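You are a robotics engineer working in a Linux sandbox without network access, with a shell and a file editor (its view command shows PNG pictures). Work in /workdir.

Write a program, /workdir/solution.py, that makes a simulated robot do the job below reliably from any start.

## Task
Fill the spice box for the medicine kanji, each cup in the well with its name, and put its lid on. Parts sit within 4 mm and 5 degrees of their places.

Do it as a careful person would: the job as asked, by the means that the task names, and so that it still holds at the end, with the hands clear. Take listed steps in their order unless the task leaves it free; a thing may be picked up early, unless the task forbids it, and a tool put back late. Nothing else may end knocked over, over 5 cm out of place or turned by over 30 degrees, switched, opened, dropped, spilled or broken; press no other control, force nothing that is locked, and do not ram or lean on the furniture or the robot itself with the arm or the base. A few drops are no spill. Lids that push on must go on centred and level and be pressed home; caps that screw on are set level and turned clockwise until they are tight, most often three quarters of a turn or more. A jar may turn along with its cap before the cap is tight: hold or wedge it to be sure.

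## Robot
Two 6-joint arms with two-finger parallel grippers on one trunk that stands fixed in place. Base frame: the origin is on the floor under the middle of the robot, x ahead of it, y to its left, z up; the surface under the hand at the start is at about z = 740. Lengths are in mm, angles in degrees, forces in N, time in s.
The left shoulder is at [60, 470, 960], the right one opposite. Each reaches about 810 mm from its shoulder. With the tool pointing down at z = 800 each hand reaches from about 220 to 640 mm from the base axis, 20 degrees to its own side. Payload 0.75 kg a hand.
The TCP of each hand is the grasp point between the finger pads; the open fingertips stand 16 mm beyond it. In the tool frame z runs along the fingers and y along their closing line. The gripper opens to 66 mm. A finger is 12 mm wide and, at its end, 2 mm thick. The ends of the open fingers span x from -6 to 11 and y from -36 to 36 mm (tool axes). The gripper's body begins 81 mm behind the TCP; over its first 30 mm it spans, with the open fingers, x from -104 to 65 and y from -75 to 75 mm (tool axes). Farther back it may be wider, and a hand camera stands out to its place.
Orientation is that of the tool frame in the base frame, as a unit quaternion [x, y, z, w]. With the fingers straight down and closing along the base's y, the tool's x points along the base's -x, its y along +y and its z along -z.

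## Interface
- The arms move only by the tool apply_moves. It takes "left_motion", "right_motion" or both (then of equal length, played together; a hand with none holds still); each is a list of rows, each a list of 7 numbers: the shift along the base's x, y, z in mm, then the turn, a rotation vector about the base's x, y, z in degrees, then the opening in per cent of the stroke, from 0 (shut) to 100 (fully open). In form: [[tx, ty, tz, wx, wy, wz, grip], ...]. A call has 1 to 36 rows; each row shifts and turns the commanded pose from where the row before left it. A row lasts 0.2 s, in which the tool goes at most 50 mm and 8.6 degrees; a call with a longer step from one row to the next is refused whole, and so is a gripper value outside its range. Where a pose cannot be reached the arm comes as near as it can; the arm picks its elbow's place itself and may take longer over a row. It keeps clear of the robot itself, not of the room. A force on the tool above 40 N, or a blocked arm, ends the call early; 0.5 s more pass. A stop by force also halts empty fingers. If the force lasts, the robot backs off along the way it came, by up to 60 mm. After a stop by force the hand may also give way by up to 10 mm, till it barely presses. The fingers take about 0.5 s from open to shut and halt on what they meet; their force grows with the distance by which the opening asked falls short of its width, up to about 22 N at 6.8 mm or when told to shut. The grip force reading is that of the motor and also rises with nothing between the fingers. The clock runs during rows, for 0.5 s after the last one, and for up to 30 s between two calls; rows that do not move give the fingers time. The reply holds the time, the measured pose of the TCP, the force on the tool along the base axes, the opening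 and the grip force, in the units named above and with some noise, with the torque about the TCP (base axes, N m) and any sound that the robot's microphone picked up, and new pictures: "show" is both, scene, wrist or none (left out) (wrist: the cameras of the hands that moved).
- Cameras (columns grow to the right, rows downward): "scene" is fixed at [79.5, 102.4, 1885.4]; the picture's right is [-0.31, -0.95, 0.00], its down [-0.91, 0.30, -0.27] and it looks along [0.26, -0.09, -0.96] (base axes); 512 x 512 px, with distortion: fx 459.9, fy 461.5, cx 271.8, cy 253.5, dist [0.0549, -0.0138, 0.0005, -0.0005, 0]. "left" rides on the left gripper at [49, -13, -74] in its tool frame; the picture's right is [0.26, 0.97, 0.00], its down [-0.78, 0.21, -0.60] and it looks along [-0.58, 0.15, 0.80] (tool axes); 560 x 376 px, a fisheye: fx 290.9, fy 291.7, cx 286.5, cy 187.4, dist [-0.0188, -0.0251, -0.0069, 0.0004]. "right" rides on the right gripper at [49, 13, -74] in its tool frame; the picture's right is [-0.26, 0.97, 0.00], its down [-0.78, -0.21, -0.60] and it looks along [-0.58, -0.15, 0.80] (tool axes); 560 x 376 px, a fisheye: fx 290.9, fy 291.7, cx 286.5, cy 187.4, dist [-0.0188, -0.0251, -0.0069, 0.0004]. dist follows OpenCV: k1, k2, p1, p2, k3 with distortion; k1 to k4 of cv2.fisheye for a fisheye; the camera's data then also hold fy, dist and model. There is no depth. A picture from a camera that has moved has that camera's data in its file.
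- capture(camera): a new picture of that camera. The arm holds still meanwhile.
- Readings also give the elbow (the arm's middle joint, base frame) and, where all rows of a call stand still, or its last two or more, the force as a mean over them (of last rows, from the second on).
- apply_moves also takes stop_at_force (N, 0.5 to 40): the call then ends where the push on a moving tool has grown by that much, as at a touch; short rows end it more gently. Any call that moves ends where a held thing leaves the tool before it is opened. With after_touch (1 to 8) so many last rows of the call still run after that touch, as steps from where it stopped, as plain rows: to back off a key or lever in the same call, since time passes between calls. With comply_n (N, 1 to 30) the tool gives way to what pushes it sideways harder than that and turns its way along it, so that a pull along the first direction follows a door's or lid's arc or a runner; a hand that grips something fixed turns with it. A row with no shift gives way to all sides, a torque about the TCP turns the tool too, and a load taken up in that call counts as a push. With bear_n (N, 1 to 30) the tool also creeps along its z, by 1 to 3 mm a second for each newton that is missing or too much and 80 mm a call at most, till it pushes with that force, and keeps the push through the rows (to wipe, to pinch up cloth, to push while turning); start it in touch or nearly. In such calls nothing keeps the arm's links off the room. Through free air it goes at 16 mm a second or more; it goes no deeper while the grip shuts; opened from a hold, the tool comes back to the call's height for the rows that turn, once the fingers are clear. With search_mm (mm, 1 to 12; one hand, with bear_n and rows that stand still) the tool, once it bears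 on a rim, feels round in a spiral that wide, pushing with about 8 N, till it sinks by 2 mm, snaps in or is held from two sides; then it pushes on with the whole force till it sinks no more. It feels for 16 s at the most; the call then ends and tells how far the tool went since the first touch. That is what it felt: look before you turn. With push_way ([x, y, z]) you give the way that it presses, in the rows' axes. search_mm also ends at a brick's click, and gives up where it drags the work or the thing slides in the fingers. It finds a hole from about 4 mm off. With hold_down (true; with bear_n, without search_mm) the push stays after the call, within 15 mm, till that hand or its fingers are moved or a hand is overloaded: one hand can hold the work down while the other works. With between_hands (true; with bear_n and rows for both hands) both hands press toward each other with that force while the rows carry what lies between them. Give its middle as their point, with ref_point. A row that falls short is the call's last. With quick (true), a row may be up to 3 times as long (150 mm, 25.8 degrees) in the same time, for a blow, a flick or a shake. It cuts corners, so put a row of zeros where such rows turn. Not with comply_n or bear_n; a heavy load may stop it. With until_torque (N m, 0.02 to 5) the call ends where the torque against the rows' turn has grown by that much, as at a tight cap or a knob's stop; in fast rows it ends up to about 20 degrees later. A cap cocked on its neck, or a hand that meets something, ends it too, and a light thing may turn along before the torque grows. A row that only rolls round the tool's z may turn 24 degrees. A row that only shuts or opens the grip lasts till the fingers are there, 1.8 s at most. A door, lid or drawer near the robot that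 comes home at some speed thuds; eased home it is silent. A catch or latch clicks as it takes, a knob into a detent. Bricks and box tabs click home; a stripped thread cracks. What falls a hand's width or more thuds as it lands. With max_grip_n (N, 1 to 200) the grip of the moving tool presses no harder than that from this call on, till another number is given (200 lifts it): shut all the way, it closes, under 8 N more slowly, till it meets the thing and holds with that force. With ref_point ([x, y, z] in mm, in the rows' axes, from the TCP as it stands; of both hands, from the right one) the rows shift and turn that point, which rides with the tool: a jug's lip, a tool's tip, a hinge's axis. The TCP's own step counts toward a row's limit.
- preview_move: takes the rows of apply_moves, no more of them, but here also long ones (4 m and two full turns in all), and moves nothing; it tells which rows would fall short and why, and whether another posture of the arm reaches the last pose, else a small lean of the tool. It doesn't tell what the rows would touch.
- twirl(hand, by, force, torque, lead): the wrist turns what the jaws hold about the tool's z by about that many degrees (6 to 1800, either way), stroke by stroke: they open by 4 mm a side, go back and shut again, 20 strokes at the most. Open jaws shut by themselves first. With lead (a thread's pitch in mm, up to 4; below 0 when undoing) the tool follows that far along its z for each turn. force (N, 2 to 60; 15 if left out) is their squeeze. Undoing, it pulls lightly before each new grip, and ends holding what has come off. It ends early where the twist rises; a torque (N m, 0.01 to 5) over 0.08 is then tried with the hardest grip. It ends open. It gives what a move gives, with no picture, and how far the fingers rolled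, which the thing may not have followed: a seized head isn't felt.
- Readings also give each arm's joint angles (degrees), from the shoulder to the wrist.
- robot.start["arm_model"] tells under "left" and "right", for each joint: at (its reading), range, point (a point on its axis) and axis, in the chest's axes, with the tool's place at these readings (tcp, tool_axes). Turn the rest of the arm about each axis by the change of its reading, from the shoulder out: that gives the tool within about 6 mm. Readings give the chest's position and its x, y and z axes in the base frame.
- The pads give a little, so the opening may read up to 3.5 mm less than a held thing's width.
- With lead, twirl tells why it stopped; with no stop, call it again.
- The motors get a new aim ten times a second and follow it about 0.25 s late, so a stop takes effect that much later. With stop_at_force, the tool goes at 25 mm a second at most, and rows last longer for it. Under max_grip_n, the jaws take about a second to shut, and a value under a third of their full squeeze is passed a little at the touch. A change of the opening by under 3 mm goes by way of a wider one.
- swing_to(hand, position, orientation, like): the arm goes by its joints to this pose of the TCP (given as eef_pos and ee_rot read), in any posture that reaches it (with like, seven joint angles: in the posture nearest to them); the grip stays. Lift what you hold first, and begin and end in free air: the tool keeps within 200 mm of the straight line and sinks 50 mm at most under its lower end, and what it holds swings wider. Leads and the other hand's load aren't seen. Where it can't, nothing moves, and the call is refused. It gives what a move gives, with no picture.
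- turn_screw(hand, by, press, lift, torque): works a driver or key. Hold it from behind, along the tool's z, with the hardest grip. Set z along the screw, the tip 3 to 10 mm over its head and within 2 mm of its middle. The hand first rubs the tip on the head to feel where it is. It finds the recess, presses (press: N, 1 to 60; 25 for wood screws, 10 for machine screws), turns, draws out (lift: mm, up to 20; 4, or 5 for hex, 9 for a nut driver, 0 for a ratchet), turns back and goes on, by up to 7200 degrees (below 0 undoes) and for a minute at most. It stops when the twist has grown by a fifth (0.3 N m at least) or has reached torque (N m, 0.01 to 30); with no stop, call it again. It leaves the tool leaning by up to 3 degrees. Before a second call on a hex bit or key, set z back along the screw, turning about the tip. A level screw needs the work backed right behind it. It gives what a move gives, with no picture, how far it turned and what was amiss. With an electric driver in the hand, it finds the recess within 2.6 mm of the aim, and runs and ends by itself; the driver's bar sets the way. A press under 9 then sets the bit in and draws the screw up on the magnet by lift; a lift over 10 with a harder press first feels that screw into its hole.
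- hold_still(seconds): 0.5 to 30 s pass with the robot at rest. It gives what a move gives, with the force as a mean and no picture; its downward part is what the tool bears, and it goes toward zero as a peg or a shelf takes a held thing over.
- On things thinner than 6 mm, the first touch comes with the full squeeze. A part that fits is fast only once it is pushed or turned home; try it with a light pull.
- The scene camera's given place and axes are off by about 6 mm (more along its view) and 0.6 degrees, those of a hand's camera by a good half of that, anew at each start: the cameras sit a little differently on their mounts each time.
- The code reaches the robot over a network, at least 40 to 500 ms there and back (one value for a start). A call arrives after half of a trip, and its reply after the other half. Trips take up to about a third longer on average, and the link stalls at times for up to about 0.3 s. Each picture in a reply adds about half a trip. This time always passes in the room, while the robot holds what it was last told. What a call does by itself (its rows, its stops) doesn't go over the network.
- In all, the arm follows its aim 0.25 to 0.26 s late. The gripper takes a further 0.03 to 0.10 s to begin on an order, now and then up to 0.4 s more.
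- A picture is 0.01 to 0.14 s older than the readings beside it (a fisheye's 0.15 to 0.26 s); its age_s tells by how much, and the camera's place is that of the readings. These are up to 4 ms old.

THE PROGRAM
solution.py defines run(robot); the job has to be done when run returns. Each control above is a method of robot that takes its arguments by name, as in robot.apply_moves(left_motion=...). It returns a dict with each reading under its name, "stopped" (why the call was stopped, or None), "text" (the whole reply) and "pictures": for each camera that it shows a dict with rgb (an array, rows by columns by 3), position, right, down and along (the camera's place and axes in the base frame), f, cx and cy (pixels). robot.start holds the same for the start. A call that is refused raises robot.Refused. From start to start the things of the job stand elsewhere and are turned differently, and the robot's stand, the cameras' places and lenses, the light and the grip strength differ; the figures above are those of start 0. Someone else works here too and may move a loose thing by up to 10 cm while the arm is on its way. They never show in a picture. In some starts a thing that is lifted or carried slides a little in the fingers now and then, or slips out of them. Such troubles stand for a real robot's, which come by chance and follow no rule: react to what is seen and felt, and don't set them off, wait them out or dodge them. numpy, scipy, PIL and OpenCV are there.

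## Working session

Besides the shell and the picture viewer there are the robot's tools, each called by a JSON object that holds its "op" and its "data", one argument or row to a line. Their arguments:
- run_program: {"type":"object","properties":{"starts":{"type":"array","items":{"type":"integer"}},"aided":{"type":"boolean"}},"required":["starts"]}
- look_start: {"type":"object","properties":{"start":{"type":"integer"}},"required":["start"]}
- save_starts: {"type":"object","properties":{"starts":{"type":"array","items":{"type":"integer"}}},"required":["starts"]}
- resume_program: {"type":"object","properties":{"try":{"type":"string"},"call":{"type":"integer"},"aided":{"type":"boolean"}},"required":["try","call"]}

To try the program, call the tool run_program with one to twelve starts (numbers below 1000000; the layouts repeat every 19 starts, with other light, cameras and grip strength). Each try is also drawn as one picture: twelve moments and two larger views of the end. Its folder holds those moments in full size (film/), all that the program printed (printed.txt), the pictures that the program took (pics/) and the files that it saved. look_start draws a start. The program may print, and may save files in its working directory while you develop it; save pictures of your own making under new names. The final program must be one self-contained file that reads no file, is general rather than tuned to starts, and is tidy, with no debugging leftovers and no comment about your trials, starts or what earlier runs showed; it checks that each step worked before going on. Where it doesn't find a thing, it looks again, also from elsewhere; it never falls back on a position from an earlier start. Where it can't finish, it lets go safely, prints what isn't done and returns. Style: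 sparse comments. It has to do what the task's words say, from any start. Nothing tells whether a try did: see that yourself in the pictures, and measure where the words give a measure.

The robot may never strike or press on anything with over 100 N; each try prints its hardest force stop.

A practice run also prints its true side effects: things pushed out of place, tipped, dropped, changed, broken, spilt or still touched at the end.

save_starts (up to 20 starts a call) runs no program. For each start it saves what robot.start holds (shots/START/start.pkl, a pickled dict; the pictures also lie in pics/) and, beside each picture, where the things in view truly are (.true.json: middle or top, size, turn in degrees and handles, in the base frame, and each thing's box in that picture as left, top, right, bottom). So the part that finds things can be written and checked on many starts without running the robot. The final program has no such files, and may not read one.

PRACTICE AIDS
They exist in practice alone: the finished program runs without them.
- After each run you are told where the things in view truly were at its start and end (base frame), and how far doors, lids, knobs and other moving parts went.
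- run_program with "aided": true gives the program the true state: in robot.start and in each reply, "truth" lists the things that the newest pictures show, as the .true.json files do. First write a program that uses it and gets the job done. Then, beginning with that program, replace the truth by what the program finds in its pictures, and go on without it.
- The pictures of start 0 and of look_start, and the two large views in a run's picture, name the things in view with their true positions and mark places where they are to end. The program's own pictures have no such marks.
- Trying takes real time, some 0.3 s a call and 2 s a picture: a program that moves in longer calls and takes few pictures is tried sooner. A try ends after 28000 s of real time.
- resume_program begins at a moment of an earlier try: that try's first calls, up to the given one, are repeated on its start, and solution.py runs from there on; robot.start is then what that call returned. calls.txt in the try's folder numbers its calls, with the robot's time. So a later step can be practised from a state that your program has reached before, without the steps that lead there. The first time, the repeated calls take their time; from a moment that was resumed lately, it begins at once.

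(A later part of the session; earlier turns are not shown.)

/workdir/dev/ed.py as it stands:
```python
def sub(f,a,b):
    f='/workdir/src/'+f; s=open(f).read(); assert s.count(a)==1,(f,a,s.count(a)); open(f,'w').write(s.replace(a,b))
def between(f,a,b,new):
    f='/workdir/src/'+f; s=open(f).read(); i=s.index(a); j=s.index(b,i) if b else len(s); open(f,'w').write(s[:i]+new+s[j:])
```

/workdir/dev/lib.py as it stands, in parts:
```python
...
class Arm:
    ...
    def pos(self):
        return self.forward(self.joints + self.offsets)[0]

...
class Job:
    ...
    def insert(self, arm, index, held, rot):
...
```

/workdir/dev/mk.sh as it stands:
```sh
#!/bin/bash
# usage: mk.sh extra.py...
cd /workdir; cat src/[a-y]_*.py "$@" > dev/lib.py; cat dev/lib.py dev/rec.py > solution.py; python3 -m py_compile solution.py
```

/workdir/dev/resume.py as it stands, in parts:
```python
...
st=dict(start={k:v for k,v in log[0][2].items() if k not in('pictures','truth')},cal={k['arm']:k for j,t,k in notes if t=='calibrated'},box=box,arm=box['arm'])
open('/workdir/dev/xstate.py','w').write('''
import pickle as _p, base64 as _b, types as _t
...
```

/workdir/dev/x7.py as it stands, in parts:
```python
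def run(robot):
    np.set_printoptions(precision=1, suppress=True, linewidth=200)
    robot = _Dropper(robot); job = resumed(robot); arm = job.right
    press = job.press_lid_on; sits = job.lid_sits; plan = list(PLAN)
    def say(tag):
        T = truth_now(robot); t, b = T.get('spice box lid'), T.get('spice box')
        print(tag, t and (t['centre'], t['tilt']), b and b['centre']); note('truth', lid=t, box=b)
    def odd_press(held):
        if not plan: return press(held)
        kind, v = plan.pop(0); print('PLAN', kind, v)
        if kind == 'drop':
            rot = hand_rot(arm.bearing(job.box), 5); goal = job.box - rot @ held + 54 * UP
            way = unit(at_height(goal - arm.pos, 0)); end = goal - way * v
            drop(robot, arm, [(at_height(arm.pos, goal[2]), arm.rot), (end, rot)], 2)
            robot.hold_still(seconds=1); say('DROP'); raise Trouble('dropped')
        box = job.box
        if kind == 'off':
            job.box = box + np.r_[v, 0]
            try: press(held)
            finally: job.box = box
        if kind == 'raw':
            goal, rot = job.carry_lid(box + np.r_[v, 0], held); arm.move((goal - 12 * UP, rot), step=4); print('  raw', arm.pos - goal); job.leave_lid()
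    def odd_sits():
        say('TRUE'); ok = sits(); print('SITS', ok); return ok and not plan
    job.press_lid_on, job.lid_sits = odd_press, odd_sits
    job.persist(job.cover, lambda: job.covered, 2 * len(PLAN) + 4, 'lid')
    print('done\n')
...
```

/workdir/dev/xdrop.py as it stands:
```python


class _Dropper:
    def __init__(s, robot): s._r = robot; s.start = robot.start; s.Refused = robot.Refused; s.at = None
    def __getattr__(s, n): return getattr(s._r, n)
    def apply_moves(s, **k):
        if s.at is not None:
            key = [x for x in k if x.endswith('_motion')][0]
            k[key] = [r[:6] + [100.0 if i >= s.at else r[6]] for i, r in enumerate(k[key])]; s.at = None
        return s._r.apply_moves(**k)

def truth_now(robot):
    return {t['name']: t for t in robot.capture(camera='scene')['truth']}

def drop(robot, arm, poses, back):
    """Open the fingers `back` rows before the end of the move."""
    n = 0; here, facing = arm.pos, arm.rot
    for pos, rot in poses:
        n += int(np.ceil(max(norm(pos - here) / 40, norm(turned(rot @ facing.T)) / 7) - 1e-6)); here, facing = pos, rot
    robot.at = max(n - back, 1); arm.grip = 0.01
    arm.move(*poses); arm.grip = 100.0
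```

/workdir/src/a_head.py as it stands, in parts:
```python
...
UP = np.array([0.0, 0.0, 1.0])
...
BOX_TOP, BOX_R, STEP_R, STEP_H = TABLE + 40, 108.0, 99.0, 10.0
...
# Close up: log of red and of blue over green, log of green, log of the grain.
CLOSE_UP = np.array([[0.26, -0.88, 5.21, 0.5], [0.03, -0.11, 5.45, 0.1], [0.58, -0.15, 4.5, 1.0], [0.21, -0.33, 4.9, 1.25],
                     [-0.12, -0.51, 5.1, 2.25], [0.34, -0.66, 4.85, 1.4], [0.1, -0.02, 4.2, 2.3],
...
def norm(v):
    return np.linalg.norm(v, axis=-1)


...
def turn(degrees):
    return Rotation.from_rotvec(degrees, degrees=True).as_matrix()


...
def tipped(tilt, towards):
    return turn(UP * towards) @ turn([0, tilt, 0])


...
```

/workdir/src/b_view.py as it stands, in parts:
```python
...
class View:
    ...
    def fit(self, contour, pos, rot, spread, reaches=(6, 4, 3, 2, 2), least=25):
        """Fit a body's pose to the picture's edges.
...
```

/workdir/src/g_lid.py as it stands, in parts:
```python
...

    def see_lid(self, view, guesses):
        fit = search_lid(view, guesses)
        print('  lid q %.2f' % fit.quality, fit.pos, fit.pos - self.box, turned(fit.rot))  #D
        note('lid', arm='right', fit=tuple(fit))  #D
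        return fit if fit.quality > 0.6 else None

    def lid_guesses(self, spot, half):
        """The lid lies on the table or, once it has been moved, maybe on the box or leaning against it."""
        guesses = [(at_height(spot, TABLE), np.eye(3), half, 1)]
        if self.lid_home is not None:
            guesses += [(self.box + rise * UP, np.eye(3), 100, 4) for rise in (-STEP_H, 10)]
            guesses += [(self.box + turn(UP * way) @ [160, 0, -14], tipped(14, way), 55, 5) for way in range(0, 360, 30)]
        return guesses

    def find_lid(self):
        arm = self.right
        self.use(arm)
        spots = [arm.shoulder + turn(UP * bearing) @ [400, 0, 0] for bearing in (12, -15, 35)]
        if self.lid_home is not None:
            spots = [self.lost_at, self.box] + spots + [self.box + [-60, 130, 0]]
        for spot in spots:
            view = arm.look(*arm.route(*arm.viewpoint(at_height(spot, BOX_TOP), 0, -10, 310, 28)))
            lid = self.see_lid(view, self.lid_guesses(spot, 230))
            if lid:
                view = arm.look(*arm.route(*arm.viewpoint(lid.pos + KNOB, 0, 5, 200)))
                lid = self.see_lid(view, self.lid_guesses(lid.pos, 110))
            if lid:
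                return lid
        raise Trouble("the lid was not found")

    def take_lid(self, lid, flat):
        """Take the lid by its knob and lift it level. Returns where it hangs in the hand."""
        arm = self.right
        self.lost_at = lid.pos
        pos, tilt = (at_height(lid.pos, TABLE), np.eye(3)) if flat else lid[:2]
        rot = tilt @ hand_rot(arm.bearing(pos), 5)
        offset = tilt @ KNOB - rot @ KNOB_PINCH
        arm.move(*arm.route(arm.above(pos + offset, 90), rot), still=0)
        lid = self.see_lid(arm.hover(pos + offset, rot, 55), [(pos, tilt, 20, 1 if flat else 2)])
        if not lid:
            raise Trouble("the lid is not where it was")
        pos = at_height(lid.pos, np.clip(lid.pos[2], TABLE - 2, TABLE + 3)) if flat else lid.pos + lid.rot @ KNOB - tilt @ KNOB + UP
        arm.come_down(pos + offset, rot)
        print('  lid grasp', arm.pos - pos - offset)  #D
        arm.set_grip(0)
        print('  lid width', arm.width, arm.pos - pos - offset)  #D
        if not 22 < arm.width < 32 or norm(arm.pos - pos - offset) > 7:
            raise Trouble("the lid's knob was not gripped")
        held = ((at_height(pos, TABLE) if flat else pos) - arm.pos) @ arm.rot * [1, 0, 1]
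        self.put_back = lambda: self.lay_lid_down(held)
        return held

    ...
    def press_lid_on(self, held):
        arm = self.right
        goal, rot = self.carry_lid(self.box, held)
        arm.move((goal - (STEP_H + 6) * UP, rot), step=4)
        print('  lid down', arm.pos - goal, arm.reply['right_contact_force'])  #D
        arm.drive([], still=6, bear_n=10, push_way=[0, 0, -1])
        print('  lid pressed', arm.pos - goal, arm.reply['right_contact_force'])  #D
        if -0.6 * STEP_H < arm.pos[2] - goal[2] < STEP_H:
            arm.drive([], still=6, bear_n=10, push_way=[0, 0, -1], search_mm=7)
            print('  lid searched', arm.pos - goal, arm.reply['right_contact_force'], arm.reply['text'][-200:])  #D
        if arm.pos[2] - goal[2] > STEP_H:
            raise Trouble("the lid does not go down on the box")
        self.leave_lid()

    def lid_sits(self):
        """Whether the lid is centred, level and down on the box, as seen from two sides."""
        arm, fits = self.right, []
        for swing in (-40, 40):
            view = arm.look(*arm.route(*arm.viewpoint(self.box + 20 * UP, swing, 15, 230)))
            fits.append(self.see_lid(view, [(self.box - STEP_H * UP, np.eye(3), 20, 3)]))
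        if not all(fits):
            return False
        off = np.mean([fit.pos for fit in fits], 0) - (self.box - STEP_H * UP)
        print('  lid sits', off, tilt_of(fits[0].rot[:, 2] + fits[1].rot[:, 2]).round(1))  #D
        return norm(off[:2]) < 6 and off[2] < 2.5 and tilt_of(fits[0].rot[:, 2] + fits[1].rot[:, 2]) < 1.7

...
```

```bash
cd /workdir; head -150 runs/015_start0/out.txt | cut -c1-330
```

```text
  lid q 0.83 [ 449.1 -497.5  735.1] [  77.8 -315.5  -42.8] [-0.4 -0.2 -0. ]
  lid q 0.90 [ 448.7 -497.1  736.1] [  77.3 -315.2  -41.8] [-0.1 -0.2 -0. ]
  box q 0.77 [ 0.1 -0.2  1.6] [-0.4  0.1  0.1] [0.3 0.2 0.4]
  lid q 0.74 [ 448.8 -497.   736.8] [  77.4 -314.8  -42.7] [-0.5  0.2  0. ]
  lid grasp [-1.3  0.3  0.3]
  lid width 27.3 [-1.1  0.4 -0. ]
PLAN off [0, 0]
  lid entry [-0.5 -0.3  2.8]
  lid down [ 0.6  0.8 -9. ] [-2.0, -2.2, 12.3]
  lid pressed [ 0.5  0.8 -9. ] [-1.7, -1.5, 6.2]
TRUE ([367.0, -187.0, 806.0], 0) [368.0, -186.0, 760.0]
  lid q 0.81 [ 371.9 -181.5  767.4] [  0.6   0.6 -12.1] [ 0.1  0.4 -0. ]
  lid q 0.76 [ 370.7 -182.6  767.4] [ -0.7  -0.5 -12.1] [-0.1  0.4  0. ]
  lid sits [-0.1  0.1 -2.1] 0.4
SITS True
  lid q 0.83 [ 370.3 -182.   769.3] [ -1.1   0.2 -10.2] [-0.5  1.4 -0. ]
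  lid q 0.91 [ 371.1 -181.6  767.3] [ -0.3   0.5 -12.2] [ 0.1 -0.   0. ]
  lid q 0.72 [ 372.3 -181.9  767. ] [  0.9   0.2 -12.4] [0.4 1.4 0. ]
  lid grasp [ 0.6  0.5 -0.1]
  lid width 26.7 [-0.7  1.3 -1.4]
  lid entry [-0.3  0.2  3. ]
  lid q 0.86 [ 447.8 -496.7  737.2] [  76.4 -314.6  -42.3] [-0.1  0.8 -0. ]
  lid q 0.90 [ 448.3 -496.7  736.3] [  76.9 -314.6  -43.2] [-0.1 -0.1  0. ]
  box q 0.82 [-0.5 -0.4 -0.6] [-0.4  0.1  0. ] [0.2 0.2 0.4]
  lid q 0.72 [ 448.2 -496.3  736.3] [  77.3 -313.8  -42.7] [-0.7  0.3 -0. ]
  lid grasp [1.4 0.3 0.7]
  lid width 27.4 [ 0.9 -0.3  0.2]
PLAN raw [4, 0]
  lid entry [-1.   0.4  3.2]
  raw [ 0.4  2.5 -7.4]
TRUE ([369.0, -186.0, 806.0], 0) [367.0, -187.0, 760.0]
  lid q 0.82 [ 373.5 -180.4  767.4] [  2.6   2.1 -11.6] [-0.   0.6 -0. ]
  lid q 0.74 [ 372.5 -181.8  767.5] [  1.6   0.7 -11.4] [0.1 0.5 0. ]
  lid sits [ 2.1  1.4 -1.5] 0.5
SITS True
  lid q 0.84 [ 372.6 -181.3  768.6] [  1.7   1.2 -10.4] [-0.4  1.2 -0. ]
  lid q 0.90 [ 373.1 -181.   767.4] [  2.2   1.5 -11.5] [0.1 0.  0. ]
  lid q 0.73 [ 374.1 -181.   767.1] [  3.3   1.5 -11.8] [0.3 1.2 0. ]
  lid grasp [-0.3  0.2  0.7]
  lid width 27.2 [-1.2  1.   0.2]
  lid entry [ 0.3 -0.3  3.3]
  lid q 0.84 [ 447.7 -496.4  737.4] [  76.9 -313.9  -41.5] [-0.2  0.8 -0. ]
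  lid q 0.87 [ 447.7 -496.4  736.7] [  76.9 -313.9  -42.3] [-0.2 -0.1  0. ]
  box q 0.79 [ 0.  -0.3  0.5] [-0.4  0.2 -0. ] [0.2 0.2 0.4]
  lid q 0.75 [ 447.9 -496.2  736.6] [  77.  -313.4  -42.8] [-0.5  0.1  0. ]
  lid grasp [ 0.2 -0.4  0.4]
  lid width 27.1 [-0.  -0.6  0.1]
PLAN off [0, -5]
  lid entry [0.1 0.1 3.1]
  lid down [ 1.3  4.5 -9.1] [-0.9, 0.1, 10.7]
  lid pressed [ 1.2  4.6 -9.1] [-0.7, 2.0, 6.8]
TRUE ([367.0, -189.0, 806.0], 0) [367.0, -187.0, 760.0]
  lid q 0.84 [ 372.  -183.4  767.3] [  1.1  -0.6 -12.1] [ 0.1  0.4 -0. ]
  lid q 0.79 [ 370.8 -184.5  767.6] [ -0.1  -1.7 -11.9] [-0.   0.4 -0. ]
  lid sits [ 0.5 -1.2 -2. ] 0.4
SITS True
  lid q 0.84 [ 370.7 -183.9  768.4] [ -0.2  -1.2 -11.1] [-0.2  1.1  0. ]
  lid q 0.89 [ 372.4 -183.   767.6] [  1.5  -0.3 -11.9] [ 0.2 -0.2 -0.1]
  lid q 0.73 [ 372.4 -183.9  767.1] [  1.5  -1.1 -12.3] [ 0.3  1.4 -0. ]
  lid grasp [-0.4 -0.3  0.2]
  lid width 27.0 [-2.1  0.6 -0.2]
  lid entry [0.4 1.1 2.5]
  lid q 0.85 [ 448.1 -495.   737.2] [  77.2 -312.2  -42.3] [-0.3  0.5 -0. ]
  lid q 0.90 [ 447.8 -494.9  736.4] [  77.  -312.1  -43.1] [-0.3 -0.1  0. ]
  box q 0.79 [-0.2 -0.4 -0.1] [-0.4  0.2  0. ] [0.2 0.2 0.4]
  lid q 0.76 [ 448.2 -494.6  736.1] [  77.5 -311.5  -43.3] [-0.5  1.1 -0. ]
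  lid grasp [-0.  -0.4  2.1]
  lid width 27.5 [-1.5  0.9  0.5]
PLAN drop 150
DROP ([416.0, -385.0, 795.0], 11) [367.0, -187.0, 760.0]
dropped
  lid q 0.87 [ 420.2 -374.   757.2] [  49.5 -190.8  -22.2] [  4.8  10.9 -90.1]
  lid q 0.75 [ 422.2 -374.1  753.4] [  51.5 -190.9  -26.1] [  6.3  10.  -89.9]
  lid q 0.63 [ 420.5 -374.6  756.2] [  49.8 -191.5  -23.2] [  3.7   9.5 -90.1]
  lid grasp [ 0.4 -0.6  1.8]
  lid width 27.4 [-0.6 -1.2  0.7]
  lid entry [-0.4  0.3  3. ]
  lid q 0.85 [ 453.5 -496.5  736.8] [  82.7 -313.3  -42.6] [-0.2  0.1 -0. ]
  lid q 0.87 [ 453.3 -496.8  736.5] [  82.5 -313.6  -42.9] [-0.2  0.1  0. ]
  box q 0.76 [-0.1 -0.3 -0.1] [-0.3  0.1 -0.1] [0.2 0.3 0.4]
  lid q 0.74 [ 453.6 -496.4  736.7] [  83.  -313.   -42.6] [-0.5  0.4  0. ]
  lid grasp [-0.6  1.4 -0.2]
  lid width 27.5 [-0.7  0.7 -0.4]
PLAN drop 40
DROP ([393.0, -304.0, 810.0], 20) [367.0, -187.0, 760.0]
dropped
  lid q 0.90 [ 396.2 -286.   773.8] [  25.6 -102.6   -5.5] [ 10.8  18.7 -89.3]
  lid q 0.45 [ 379.  -276.9  789.4] [  8.3 -93.5  10.1] [ 5.7  1.1 -0. ]
  lid q 0.31 [ 353.1 -187.   790.1] [-17.5  -3.5  10.8] [ 3.8 -0.9 -0. ]
  lid q 0.84 [ 397.6 -286.1  769.5] [  27.  -102.7   -9.9] [ 14.5  12.2 -58.1]
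  lid q 0.42 [ 379.  -276.9  789. ] [  8.3 -93.4   9.6] [ 5.5  1.  -0. ]
  lid q 0.39 [ 394.5 -292.7  779.3] [  23.9 -109.3   -0. ] [ 12.   13.8 -59.5]
  lid q 0.44 [ 389.2 -285.9  778.3] [  18.6 -102.5   -1. ] [ 16.8  16.7 -88.9]
  lid q 0.39 [ 347.3 -171.5  772. ] [-23.3  12.   -7.3] [1.7 2.8 0. ]
the lid was not found
  lid q 0.93 [ 396.4 -286.   773.6] [  25.8 -102.5   -5.7] [ 10.7  18.8 -89.3]
  lid q 0.43 [ 379.2 -276.8  788.6] [  8.6 -93.3   9.3] [5.8 0.7 0. ]
  lid q 0.33 [ 355.6 -187.1  773.2] [-15.1  -3.6  -6.1] [ 0.3 -0.5 -0. ]
  lid q 0.78 [ 396.4 -286.3  771.4] [  25.8 -102.8   -7.9] [ 10.5  17.3 -89.9]
  lid q 0.45 [ 379.  -276.7  789.6] [  8.3 -93.3  10.3] [ 5.8  1.6 -0. ]
  lid q 0.48 [ 395.7 -290.2  777.6] [  25.1 -106.7   -1.7] [ 13.4  14.8 -59.6]
  lid q 0.37 [ 383.7 -275.7  784. ] [ 13.1 -92.3   4.7] [ 6.1 -3.1 -0.1]
  lid q 0.41 [ 347.8 -169.8  772.8] [-22.8  13.7  -6.5] [3.4 1.8 0.1]
the lid was not found
  lid q 0.88 [ 396.4 -286.   773.5] [  25.7 -102.5   -5.8] [ 10.8  18.8 -89.3]
  lid q 0.32 [ 393.5 -266.4  744.7] [ 22.9 -82.9 -34.6] [-0.   0.9  0. ]
  lid q 0.35 [ 385.5 -277.4  769.9] [ 14.8 -94.   -9.4] [ 5.3 -2.7 -0.1]
  lid q 0.82 [ 397.3 -286.3  769.5] [  26.6 -102.8   -9.9] [ 14.3  12.5 -58.2]
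  lid q 0.34 [ 392.7 -266.6  745.1] [ 22.1 -83.1 -34.3] [0.1 1.2 0. ]
  lid q 0.44 [ 394.3 -291.7  780. ] [  23.6 -108.3    0.7] [ 12.8  14.7 -59.3]
  lid q 0.72 [ 395.7 -286.4  771.1] [  25.1 -102.9   -8.2] [ 13.   18.8 -89.5]
  lid q 0.31 [ 373.8 -275.8  792. ] [  3.2 -92.4  12.7] [ 1.9  0.  -0. ]
  lid q 0.37 [ 348.5 -170.3  772.1] [-22.2  13.1  -7.3] [2.9 1.6 0. ]
the lid was not found
  lid q 0.89 [ 396.  -286.2  774.1] [  25.3 -102.8   -5.2] [ 10.6  19.1 -89.5]
  lid q 0.45 [ 379.2 -276.5  789.3] [  8.5 -93.   10. ] [ 5.8  1.6 -0. ]
  lid q 0.32 [ 364.1 -176.3  740.3] [ -6.5   7.1 -39. ] [-0.7 -0.3  0. ]
  lid q 0.87 [ 396.9 -286.1  769.8] [  26.2 -102.6   -9.5] [ 11.2  16.9 -89.7]
  lid q 0.43 [ 379.1 -276.8  789.2] [  8.4 -93.4   9.9] [ 5.6  1.3 -0. ]
  lid q 0.36 [ 396.7 -300.1  773. ] [  26.1 -116.6   -6.4] [ 18.1  19.9 -57.8]
  lid q 0.76 [ 395.8 -286.6  771.6] [  25.2 -103.1   -7.7] [ 12.5  19.3 -89.2]
  lid q 0.34 [ 373.5 -275.8  792.6] [  2.8 -92.3  13.3] [ 2.8 -0.2 -0. ]
  lid q 0.40 [ 347.9 -171.5  770.9] [-22.7  12.   -8.5] [ 1.2  2.8 -0. ]
the lid was not found
  lid q 0.89 [ 396.  -286.1  773.8] [  25.3 -102.7   -5.5] [ 10.5  18.8 -89.4]
  lid q 0.43 [ 378.6 -276.8  789.5] [  8.  -93.3  10.2] [5.8 1.4 0. ]
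  lid q 0.30 [ 304.5 -178.8  785.5] [-66.2   4.7   6.1] [ 2.6  2.8 -0.1]
  lid q 0.87 [ 397.4 -286.   769.5] [  26.8 -102.6   -9.9] [ 14.8  12.1 -58.1]
  lid q 0.31 [ 392.9 -266.   745.8] [ 22.2 -82.6 -33.5] [-0.1  0.9  0. ]
  lid q 0.45 [ 394.3 -292.2  780.2] [  23.7 -108.7    0.8] [ 12.4  14.7 -59.4]
  lid q 0.76 [ 395.7 -286.5  771.6] [  25.1 -103.    -7.7] [ 12.3  19.3 -89.2]
  lid q 0.36 [ 375.7 -275.9  792.1] [  5.  -92.4  12.7] [ 4.  1. -0.]
  lid q 0.40 [ 347.6 -170.2  772.8] [-23.   13.3  -6.6] [2.7 2.8 0. ]
the lid was not found
  lid q 0.88 [ 396.4 -285.8  773.7] [  25.8 -102.3   -5.6] [ 10.7  18.8 -89.4]
  lid q 0.42 [ 379.6 -276.7  789.1] [  9.  -93.2   9.8] [ 5.4  1.2 -0.1]
  lid q 0.30 [ 350.6 -135.5  768.6] [-20.   48.  -10.8] [ 2.7 -0.5 -0. ]
  lid q 0.82 [ 396.7 -286.4  770.8] [  26.1 -102.9   -8.5] [ 10.6  16.7 -89.8]
  lid q 0.44 [ 378.9 -276.7  789.2] [  8.3 -93.3   9.9] [5.7 1.2 0. ]
  lid q 0.31 [ 398.8 -300.4  769. ] [  28.2 -116.9  -10.3] [ 14.   21.1 -88.7]
  lid q 0.43 [ 388.  -286.2  779.2] [  17.4 -102.7   -0.2] [ 16.7  17.1 -89. ]
  lid q 0.40 [ 347.1 -171.4  772.3] [-23.5  12.1  -7. ] [ 0.9  3.1 -0. ]
the lid was not found
  lid q 0.90 [ 396.3 -286.   773.5] [  25.6 -102.5   -5.9] [ 10.7  18.6 -89.4]
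  lid q 0.32 [ 446.2 -225.3  738.4] [ 75.5 -41.9 -40.9] [-0.3 -0.2  0. ]
  lid q 0.35 [ 358.7 -187.6  785.3] [-11.9  -4.1   6. ] [ 2.  -4.4 -0. ]
  lid q 0.87 [ 397.1 -286.   769.9] [  26.5 -102.6   -9.4] [ 14.3  12.2 -58.2]
  lid q 0.43 [ 379.2 -276.3  788.9] [  8.5 -92.9   9.6] [5.5 1.  0. ]
  lid q 0.24 [ 396.8 -318.2  770.2] [  26.2 -134.7   -9.1] [  6.   17.4 -60.1]
  lid q 0.44 [ 389.  -285.8  778.3] [  18.3 -102.4   -1. ] [ 16.4  17.1 -89. ]
```

View /workdir/runs/015_start0/film.png

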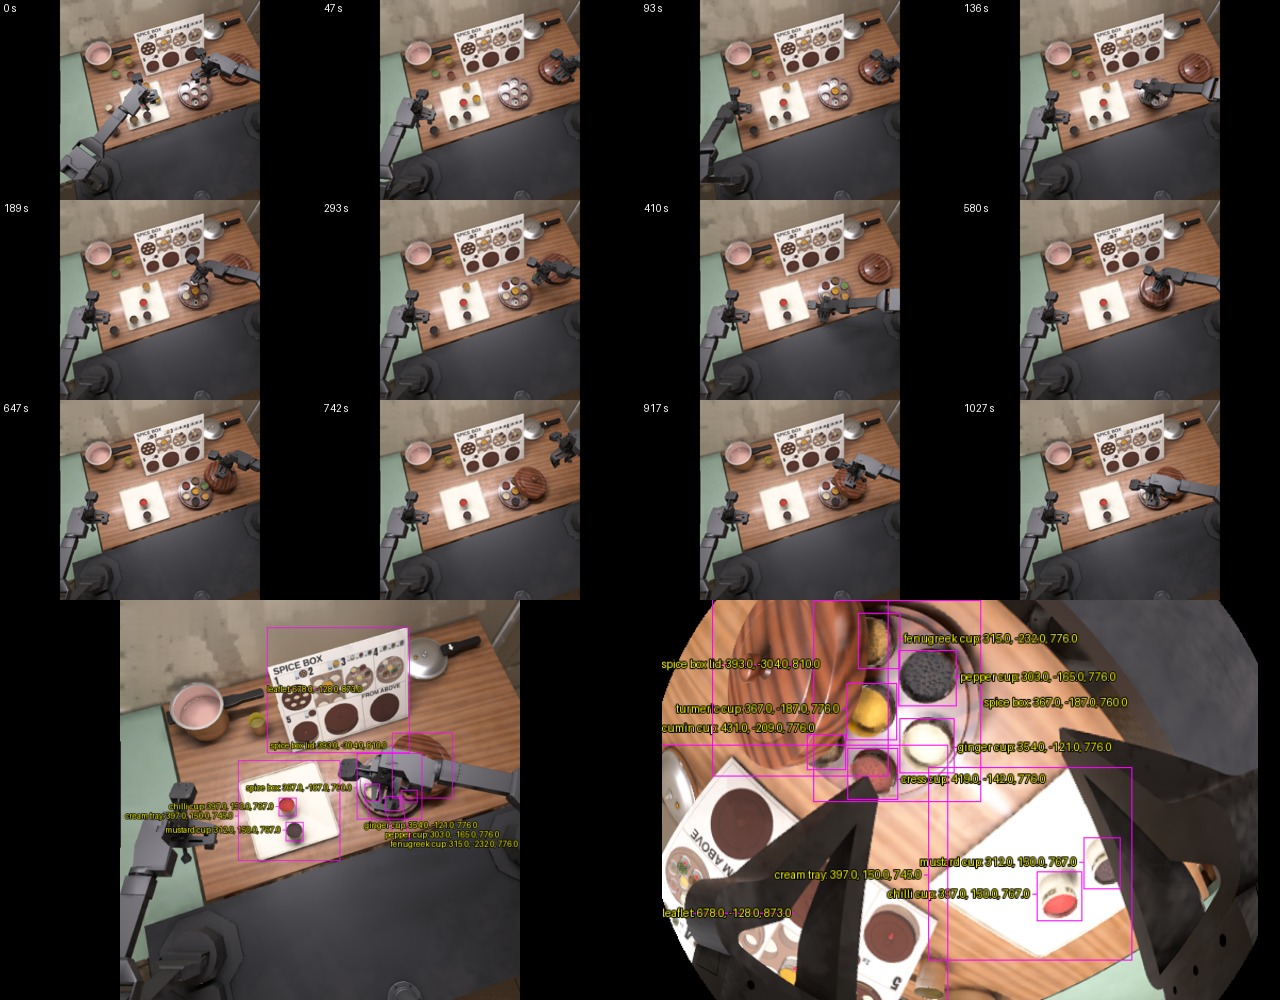

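```bash
cd /workdir; cat > /tmp/e.py <<'E'
import sys; sys.path.insert(0,'/workdir/dev')
from ed import *
sub('g_lid.py',"""            guesses += [(self.box + turn(UP * way) @ [160, 0, -14], tipped(14, way), 55, 5) for way in range(0, 360, 30)]
""","""            guesses += [(self.box + turn(UP * way) @ [out, 0, rise], tipped(tilt, way), 45, 5)
                        for way in range(0, 360, 30) for out, rise, tilt in ((110, -6, 20), (180, -20, 12))]
""")
sub('g_lid.py',"""                lid = self.see_lid(view, self.lid_guesses(lid.pos, 110))
""","""                lid = self.see_lid(view, [(lid.pos, lid.rot, 20, 3)]) or self.see_lid(view, self.lid_guesses(lid.pos, 110))
""")
between('a_head.py',"CLOSE_UP = ","CASTS =","""CLOSE_UP = np.array([[0.21, -0.81, 5.28, 0.45], [0.02, -0.08, 5.45, -0.1], [0.57, -0.13, 4.46, 1.05],
                     [0.19, -0.3, 4.88, 1.3], [-0.13, -0.48, 5.12, 2.27], [0.31, -0.62, 4.9, 1.44],
                     [0.08, 0.0, 4.15, 2.35], [0.96, -0.07, 4.47, 0.45], [0.2, -0.01, 4.5, 1.6]])
""")
E
python3 /tmp/e.py
sed -i "s/^PLAN = .*/PLAN = [('drop', 40), ('raw', [-3, 8]), ('off', [-40, 50]), ('drop', 10), ('off', [9, -4]), ('drop', 90), ('off', [0, 0])]/; s/2 \* len(PLAN) + 4/2 * len(PLAN) + 1/" dev/x7.py
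bash dev/mk.sh dev/xdrop.py dev/xstate.py dev/x7.py
```

```text
(no output)
```

{"op": "resume_program", "data": {
  "try": "012_start0",
  "call": 239,
  "aided": true
}}

```text
start 0: the program ran to its end; ended at 823 s after 212 calls; force stops 0; side effects: none; picture: runs/016_start0/film.png
truly, at the start (base frame, mm): spice box middle [368.0, -186.0, 760.0], turned -19.0 degrees; turmeric cup middle [397.0, 65.0, 767.0], turned -93.0 degrees; cumin cup middle [312.0, 235.0, 767.0], turned -100.0 degrees; cress cup middle [604.0, 178.0, 763.0], turned -104.0 degrees; ginger cup middle [439.0, 364.0, 763.0], turned -151.0 degrees; pepper cup middle [287.0, 364.0, 763.0], turned 148.0 degrees; fenugreek cup middle [496.0, 104.0, 767.0], turned 29.0 degrees; cardamom cup middle [645.0, 272.0, 763.0], turned 6.0 degrees; spice box lid middle [441.0, -502.0, 775.0], turned -70.0 degrees; mustard cup middle [312.0, 150.0, 767.0], turned -93.0 degrees; chilli cup middle [397.0, 150.0, 767.0], turned -100.0 degrees; cream tray middle [397.0, 150.0, 745.0], turned -90.0 degrees; leaflet middle [678.0, -128.0, 873.0], turned -89.0 degrees; paste cup middle [697.0, 165.0, 776.0], turned -90.0 degrees
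truly, at the end (base frame, mm): spice box middle [368.0, -186.0, 760.0], turned -19.0 degrees; turmeric cup middle [367.0, -185.0, 776.0], turned -137.0 degrees; cumin cup middle [431.0, -208.0, 776.0], turned -124.0 degrees; cress cup middle [418.0, -143.0, 776.0], turned -171.0 degrees; ginger cup middle [354.0, -119.0, 776.0], turned 144.0 degrees; pepper cup middle [303.0, -163.0, 776.0], turned 81.0 degrees; fenugreek cup middle [316.0, -229.0, 776.0], turned -38.0 degrees; cardamom cup middle [380.0, -252.0, 776.0], turned -55.0 degrees; spice box lid middle [398.0, -338.0, 805.0], turned 15.0 degrees; mustard cup middle [312.0, 150.0, 767.0], turned -93.0 degrees; chilli cup middle [397.0, 150.0, 767.0], turned -100.0 degrees; cream tray middle [397.0, 150.0, 745.0], turned -90.0 degrees; leaflet middle [678.0, -128.0, 873.0], turned -89.0 degrees; small cooker lid middle [782.0, -533.0, 765.0], turned -90.0 degrees
Traceback (most recent call last):
  File "solution.py", line 1519, in run
    try: _run(_REC)
         ~~~~^^^^^^
  File "solution.py", line 1497, in run
    job.persist(job.cover, lambda: job.covered, 2 * len(PLAN) + 1, 'lid')
    ~~~~~~~~~~~^^^^^^^^^^^^^^^^^^^^^^^^^^^^^^^^^^^^^^^^^^^^^^^^^^^^^^^^^^
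  File "solution.py", line 842, in persist
    raise GiveUp(failure)
<run_path>.GiveUp: lid
    raise GiveUp(failure)
<run_path>.GiveUp: lid
```

```bash
cd /workdir; cut -c1-330 runs/016_start0/out.txt | head -130
```

```text
  lid q 0.82 [ 449.  -497.2  735.1] [  77.7 -315.2  -42.8] [-0.4 -0.2  0. ]
  lid q 0.89 [ 448.6 -497.1  736. ] [  77.3 -315.1  -41.9] [-0.1 -0.1  0. ]
  box q 0.78 [ 0.1 -0.3  1.1] [-0.4  0.1  0.1] [0.3 0.3 0.4]
  lid q 0.74 [ 448.8 -497.   736.9] [  77.4 -314.7  -42.2] [-0.4  0.2  0. ]
  lid grasp [-0.4 -0.2  0.2]
  lid width 27.4 [-0.3 -0.  -0.1]
PLAN drop 40
DROP ([382.0, -271.0, 806.0], 17) [368.0, -186.0, 760.0]
dropped
  lid q 0.83 [ 384.2 -255.6  769.2] [ 12.8 -73.4  -9.8] [14.8  4.5 -0.1]
  lid q 0.86 [ 384.6 -254.1  768.8] [ 13.2 -71.8 -10.3] [16.8  4.   0.1]
  lid q 0.78 [ 385.  -254.3  768.8] [ 13.6 -72.1 -10.2] [16.1  4.5 -0. ]
  lid grasp [0.3 0.1 0.1]
  lid width 27.2 [-0.   0.2 -0.3]
  lid entry [0.7 0.3 3.3]
  lid q 0.86 [ 447.3 -495.9  737.5] [  75.9 -313.7  -41.6] [-0.2  0.6 -0. ]
  lid q 0.86 [ 447.9 -496.2  736.5] [  76.5 -314.   -42.6] [-0.1 -0.2 -0. ]
  box q 0.79 [0.1 0.4 0.2] [-0.4  0.3 -0. ] [0.2 0.2 0.4]
  lid q 0.76 [ 448.1 -496.   736.7] [  76.6 -314.2  -42.5] [-0.5  0.9 -0. ]
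  lid grasp [-0.2 -1.2 -0.2]
  lid width 27.2 [-0.2 -0.8 -0.5]
PLAN raw [-3, 8]
  lid entry [ 0.4 -0.3  2.8]
  raw [ 0.6  2.7 -5. ]
TRUE ([366.0, -179.0, 811.0], 3) [368.0, -186.0, 760.0]
  lid q 0.81 [ 371.2 -175.2  772.2] [-0.3  6.6 -7. ] [-2.4 -0.8  0. ]
  lid q 0.66 [ 369.5 -176.5  772.8] [-2.   5.3 -6.4] [-3.6 -1.6  0. ]
  lid sits [-1.2  6.   3.3] 3.2
SITS False
  lid q 0.86 [ 370.6 -175.9  772.2] [-0.9  5.9 -7. ] [-2.4 -0.4 -0.3]
  lid q 0.91 [ 370.3 -175.9  772. ] [-1.2  5.9 -7.3] [-2.3 -1.1 -0.4]
  lid q 0.73 [ 371.4 -175.6  771.6] [-0.1  6.3 -7.6] [-2.3  0.  -0.3]
  lid grasp [-0.6 -0.1  0.1]
  lid width 27.0 [-1.7  0.3 -1. ]
  lid entry [-0.6 -0.1  3.2]
  lid q 0.84 [ 447.6 -496.5  737.1] [  76.1 -314.7  -42.2] [-0.2  0.6 -0. ]
  lid q 0.87 [ 448.1 -496.6  736.5] [  76.5 -314.7  -42.8] [-0.2 -0.1  0. ]
  box q 0.81 [ 0.2  0.2 -0.3] [-0.5  0.3  0. ] [0.2 0.2 0.4]
  lid q 0.76 [ 448.4 -496.4  736.5] [  76.6 -314.7  -42.5] [-0.4  0.9 -0. ]
  lid grasp [0.8 1.5 0.5]
  lid width 27.3 [ 0.4  0.9 -0.5]
PLAN off [-40, 50]
  lid entry [ 1.   3.5 10.5]
  lid down [2.7 8.  6.2] [-8.4, -4.0, 36.2]
  lid pressed [-0.1  4.4  7.1] [0.6, 4.6, 9.4]
  lid searched [-4.7 -0.7 10.9] [1.0, -4.4, 7.2] n about the tool's z of: [160.0, -180.0]
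the right tool went since the first touch: [-4.8, -4.7, 3.8]
chest position: [-0.1, 0.1, 960.0]
chest axes: [[1.0, 0.0, 0.0], [0.0, 1.0, 0.0], [0.0, 0.0, 1.0]]
the lid does not go down on the box
  lid entry [ 0.1 -0.   3.9]
  lid q 0.86 [ 449.7 -498.1  737.4] [  77.9 -316.5  -41.5] [-0.2  0.6 -0. ]
  lid q 0.87 [ 450.  -498.4  736.2] [  78.3 -316.7  -42.8] [-0.1 -0.1 -0. ]
  box q 0.68 [ 0.  -0.3 -0.1] [-0.4  0.5  0.2] [0.3 0.3 0.5]
  lid q 0.74 [ 450.1 -498.   736.5] [  78.3 -316.1  -42.3] [-0.5  0.1  0. ]
  lid grasp [-0.8  1.4  0.1]
  lid width 27.3 [-1.2  1.2 -0.2]
PLAN drop 10
DROP ([390.0, -282.0, 810.0], 20) [368.0, -186.0, 760.0]
dropped
  lid q 0.83 [ 391.2 -264.2  776. ] [ 19.5 -82.3  -2.8] [ 13.3  16.5 -58.8]
  lid q 0.72 [ 393.5 -264.4  770.2] [ 21.7 -82.5  -8.6] [ 14.7  14.  -58.4]
  lid q 0.60 [ 392.1 -264.2  772.7] [ 20.3 -82.4  -6.1] [ 12.9  13.2 -58.5]
  lid grasp [ 0.1 -1.2  1.2]
  lid width 27.4 [-1.2 -0.7 -0. ]
  lid entry [0.2 0.2 2.7]
  lid q 0.85 [ 449.6 -496.6  736.6] [  77.9 -314.7  -42.2] [-0.2  0.2 -0. ]
  lid q 0.88 [ 449.8 -496.6  736.2] [  78.  -314.7  -42.6] [-0.2 -0.2 -0. ]
  box q 0.75 [ 0.4  0.3 -0.4] [-0.3  0.5 -0.1] [0.3 0.2 0.5]
  lid q 0.75 [ 450.6 -496.4  736.6] [  78.4 -314.8  -41.8] [-0.6  1.  -0. ]
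  lid grasp [-0.4 -0.1  1. ]
  lid width 27.5 [-0.6 -0.1  0.3]
PLAN off [9, -4]
  lid entry [ 1.1 -0.5  3.5]
  lid down [ 1.8  1.5 -6.6] [-2.3, -3.2, 12.0]
  lid pressed [ 1.8  1.6 -6.6] [-2.7, -1.5, 6.5]
TRUE ([375.0, -190.0, 811.0], 3) [368.0, -186.0, 760.0]
  lid q 0.61 [ 378.2 -183.8  772.3] [ 6.1 -2.2 -6.1] [ 1.8  4.5 -0.1]
  lid q 0.77 [ 377.2 -184.7  771.8] [ 5.1 -3.1 -6.5] [1.  2.9 0. ]
  lid sits [ 5.6 -2.7  3.7] 4.0
SITS False
  lid q 0.87 [ 377.5 -184.2  772.1] [ 5.4 -2.6 -6.3] [1.1 3.2 0.1]
  lid q 0.84 [ 377.9 -184.   771.4] [ 5.7 -2.4 -7. ] [1.  2.7 0.1]
  lid q 0.77 [ 378.2 -183.3  772. ] [ 6.1 -1.7 -6.4] [-0.   3.4  0. ]
  lid grasp [-0.1 -0.3  0.8]
  lid width 27.6 [ 0.8 -0.5  0.7]
  lid entry [0.8 0.6 2.7]
  lid q 0.85 [ 446.1 -495.9  736.8] [  74.  -314.3  -41.6] [-0.2  0.2 -0. ]
  lid q 0.88 [ 446.9 -495.7  736.6] [  74.8 -314.1  -41.8] [-0.  -0.1  0. ]
  box q 0.70 [-0.5  0.1  0.2] [-0.3  0.6  0.1] [0.3 0.2 0.5]
  lid q 0.76 [ 447.  -496.   736.7] [  75.3 -314.5  -41.8] [-0.4  1.  -0. ]
  lid grasp [ 0.  -1.1 -0.1]
  lid width 27.1 [-1.   0.  -0.9]
PLAN drop 90
DROP ([398.0, -338.0, 805.0], 17) [368.0, -186.0, 760.0]
dropped
  lid q 0.90 [ 403.5 -322.3  768.1] [  31.9 -140.8  -10.4] [ 10.9  13.9 -89.7]
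  lid q 0.75 [ 404.1 -321.9  765.8] [  32.4 -140.4  -12.7] [ 12.3  13.  -89.5]
  lid q 0.59 [ 403.8 -323.1  766.8] [  32.2 -141.6  -11.7] [ 11.   12.4 -89.6]
the lid is not where it was
  lid q 0.77 [ 404.6 -322.4  763.8] [  33.  -140.9  -14.7] [ 13.   12.6 -89.3]
  lid q 0.71 [ 404.5 -322.3  764.1] [  32.9 -140.8  -14.4] [ 13.1  12.5 -89.3]
  lid q 0.53 [ 403.2 -325.5  766.4] [  31.5 -144.   -12.1] [ 12.7  13.1 -89.3]
the lid is not where it was
  lid q 0.74 [ 404.4 -322.2  764.7] [  32.8 -140.6  -13.8] [ 12.9  12.6 -89.3]
  lid q 0.73 [ 405.1 -322.6  764. ] [  33.4 -141.1  -14.5] [ 13.2  12.7 -89.2]
  lid q 0.60 [ 403.3 -323.6  766.3] [  31.7 -142.1  -12.2] [ 11.1  12.4 -89.5]
the lid is not where it was
  lid q 0.82 [ 403.6 -321.7  766.3] [  31.9 -140.2  -12.2] [ 11.6  13.3 -89.5]
  lid q 0.82 [ 403.3 -321.7  768.1] [  31.6 -140.2  -10.4] [ 11.5  13.9 -89.5]
  lid q 0.56 [ 403.4 -327.8  765.9] [  31.7 -146.3  -12.6] [ 14.2  15.4 -89.2]
the lid is not where it was
  lid q 0.79 [ 403.6 -321.9  766. ] [  31.9 -140.4  -12.5] [ 11.7  13.1 -89.5]
  lid q 0.75 [ 405.2 -322.5  763.9] [  33.5 -141.   -14.6] [ 13.3  12.7 -89.2]
  lid q 0.55 [ 403.3 -327.7  766.6] [  31.6 -146.2  -11.9] [ 15.   14.6 -89. ]
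the lid is not where it was
Traceback (most recent call last):
  File "solution.py", line 1519, in run
    try: _run(_REC)
         ~~~~^^^^^^
  File "solution.py", line 1497, in run
    job.persist(job.cover, lambda: job.covered, 2 * len(PLAN) + 1, 'lid')
    ~~~~~~~~~~~^^^^^^^^^^^^^^^^^^^^^^^^^^^^^^^^^^^^^^^^^^^^^^^^^^^^^^^^^^
  File "solution.py", line 842, in persist
    raise GiveUp(failure)
<run_path>.GiveUp: lid
```

```bash
cd /workdir; cat > /tmp/e.py <<'E'
import sys; sys.path.insert(0,'/workdir/dev')
from ed import *
sub('g_lid.py',"def see_lid(self, view, guesses):","def see_lid(self, view, guesses, least=0.6):")
sub('g_lid.py',"return fit if fit.quality > 0.6 else None","return fit if fit.quality > least else None")
sub('g_lid.py',"[(pos, tilt, 20, 1 if flat else 2)])","[(pos, tilt, 20, 1 if flat else 2)], 0.47)")
sub('g_lid.py',"[(self.box - STEP_H * UP, np.eye(3), 20, 3)]))","[(self.box - STEP_H * UP, np.eye(3), 20, 3)], 0.5))")
between('g_lid.py',"        if -0.6 * STEP_H <","        if arm.pos[2] - goal[2] > STEP_H:","")
sub('g_lid.py',"if arm.pos[2] - goal[2] > STEP_H:","if arm.pos[2] > goal[2]:")
sub('g_lid.py',"norm(off[:2]) < 6 and","norm(off[:2]) < 5 and")
E
python3 /tmp/e.py; bash dev/mk.sh; rm -rf runs/002* runs/003* runs/004* runs/005* runs/006* runs/007* runs/008* runs/009*; cat dev/stats.py
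```

```text
import sys,re,glob,numpy as np
np.set_printoptions(precision=1,suppress=True,linewidth=200)
L=[l for p in sys.argv[1:] for f in glob.glob(f'runs/{p}*/out.txt') for l in open(f)]
for key in ('cup q','grasp','width','held q','box q','entry','depth','wiggled','bottom','seated q','set down','lid found q','lid q','down','pressed'):
    rows={}
    for l in L:
        if l.strip().startswith(key+' '):
            v=[float(x) for x in re.findall(r'-?\d+\.?\d*',l.replace('float64',''))]; rows.setdefault(len(v),[]).append(v)
    for n,r in rows.items():
        r=np.array(r); r[:,0]*=100 if key.endswith(' q') else 1
        print(key,len(r)); print('   mean',r.mean(0),' sd',r.std(0)); print('   min',r.min(0),' max',r.max(0))
```

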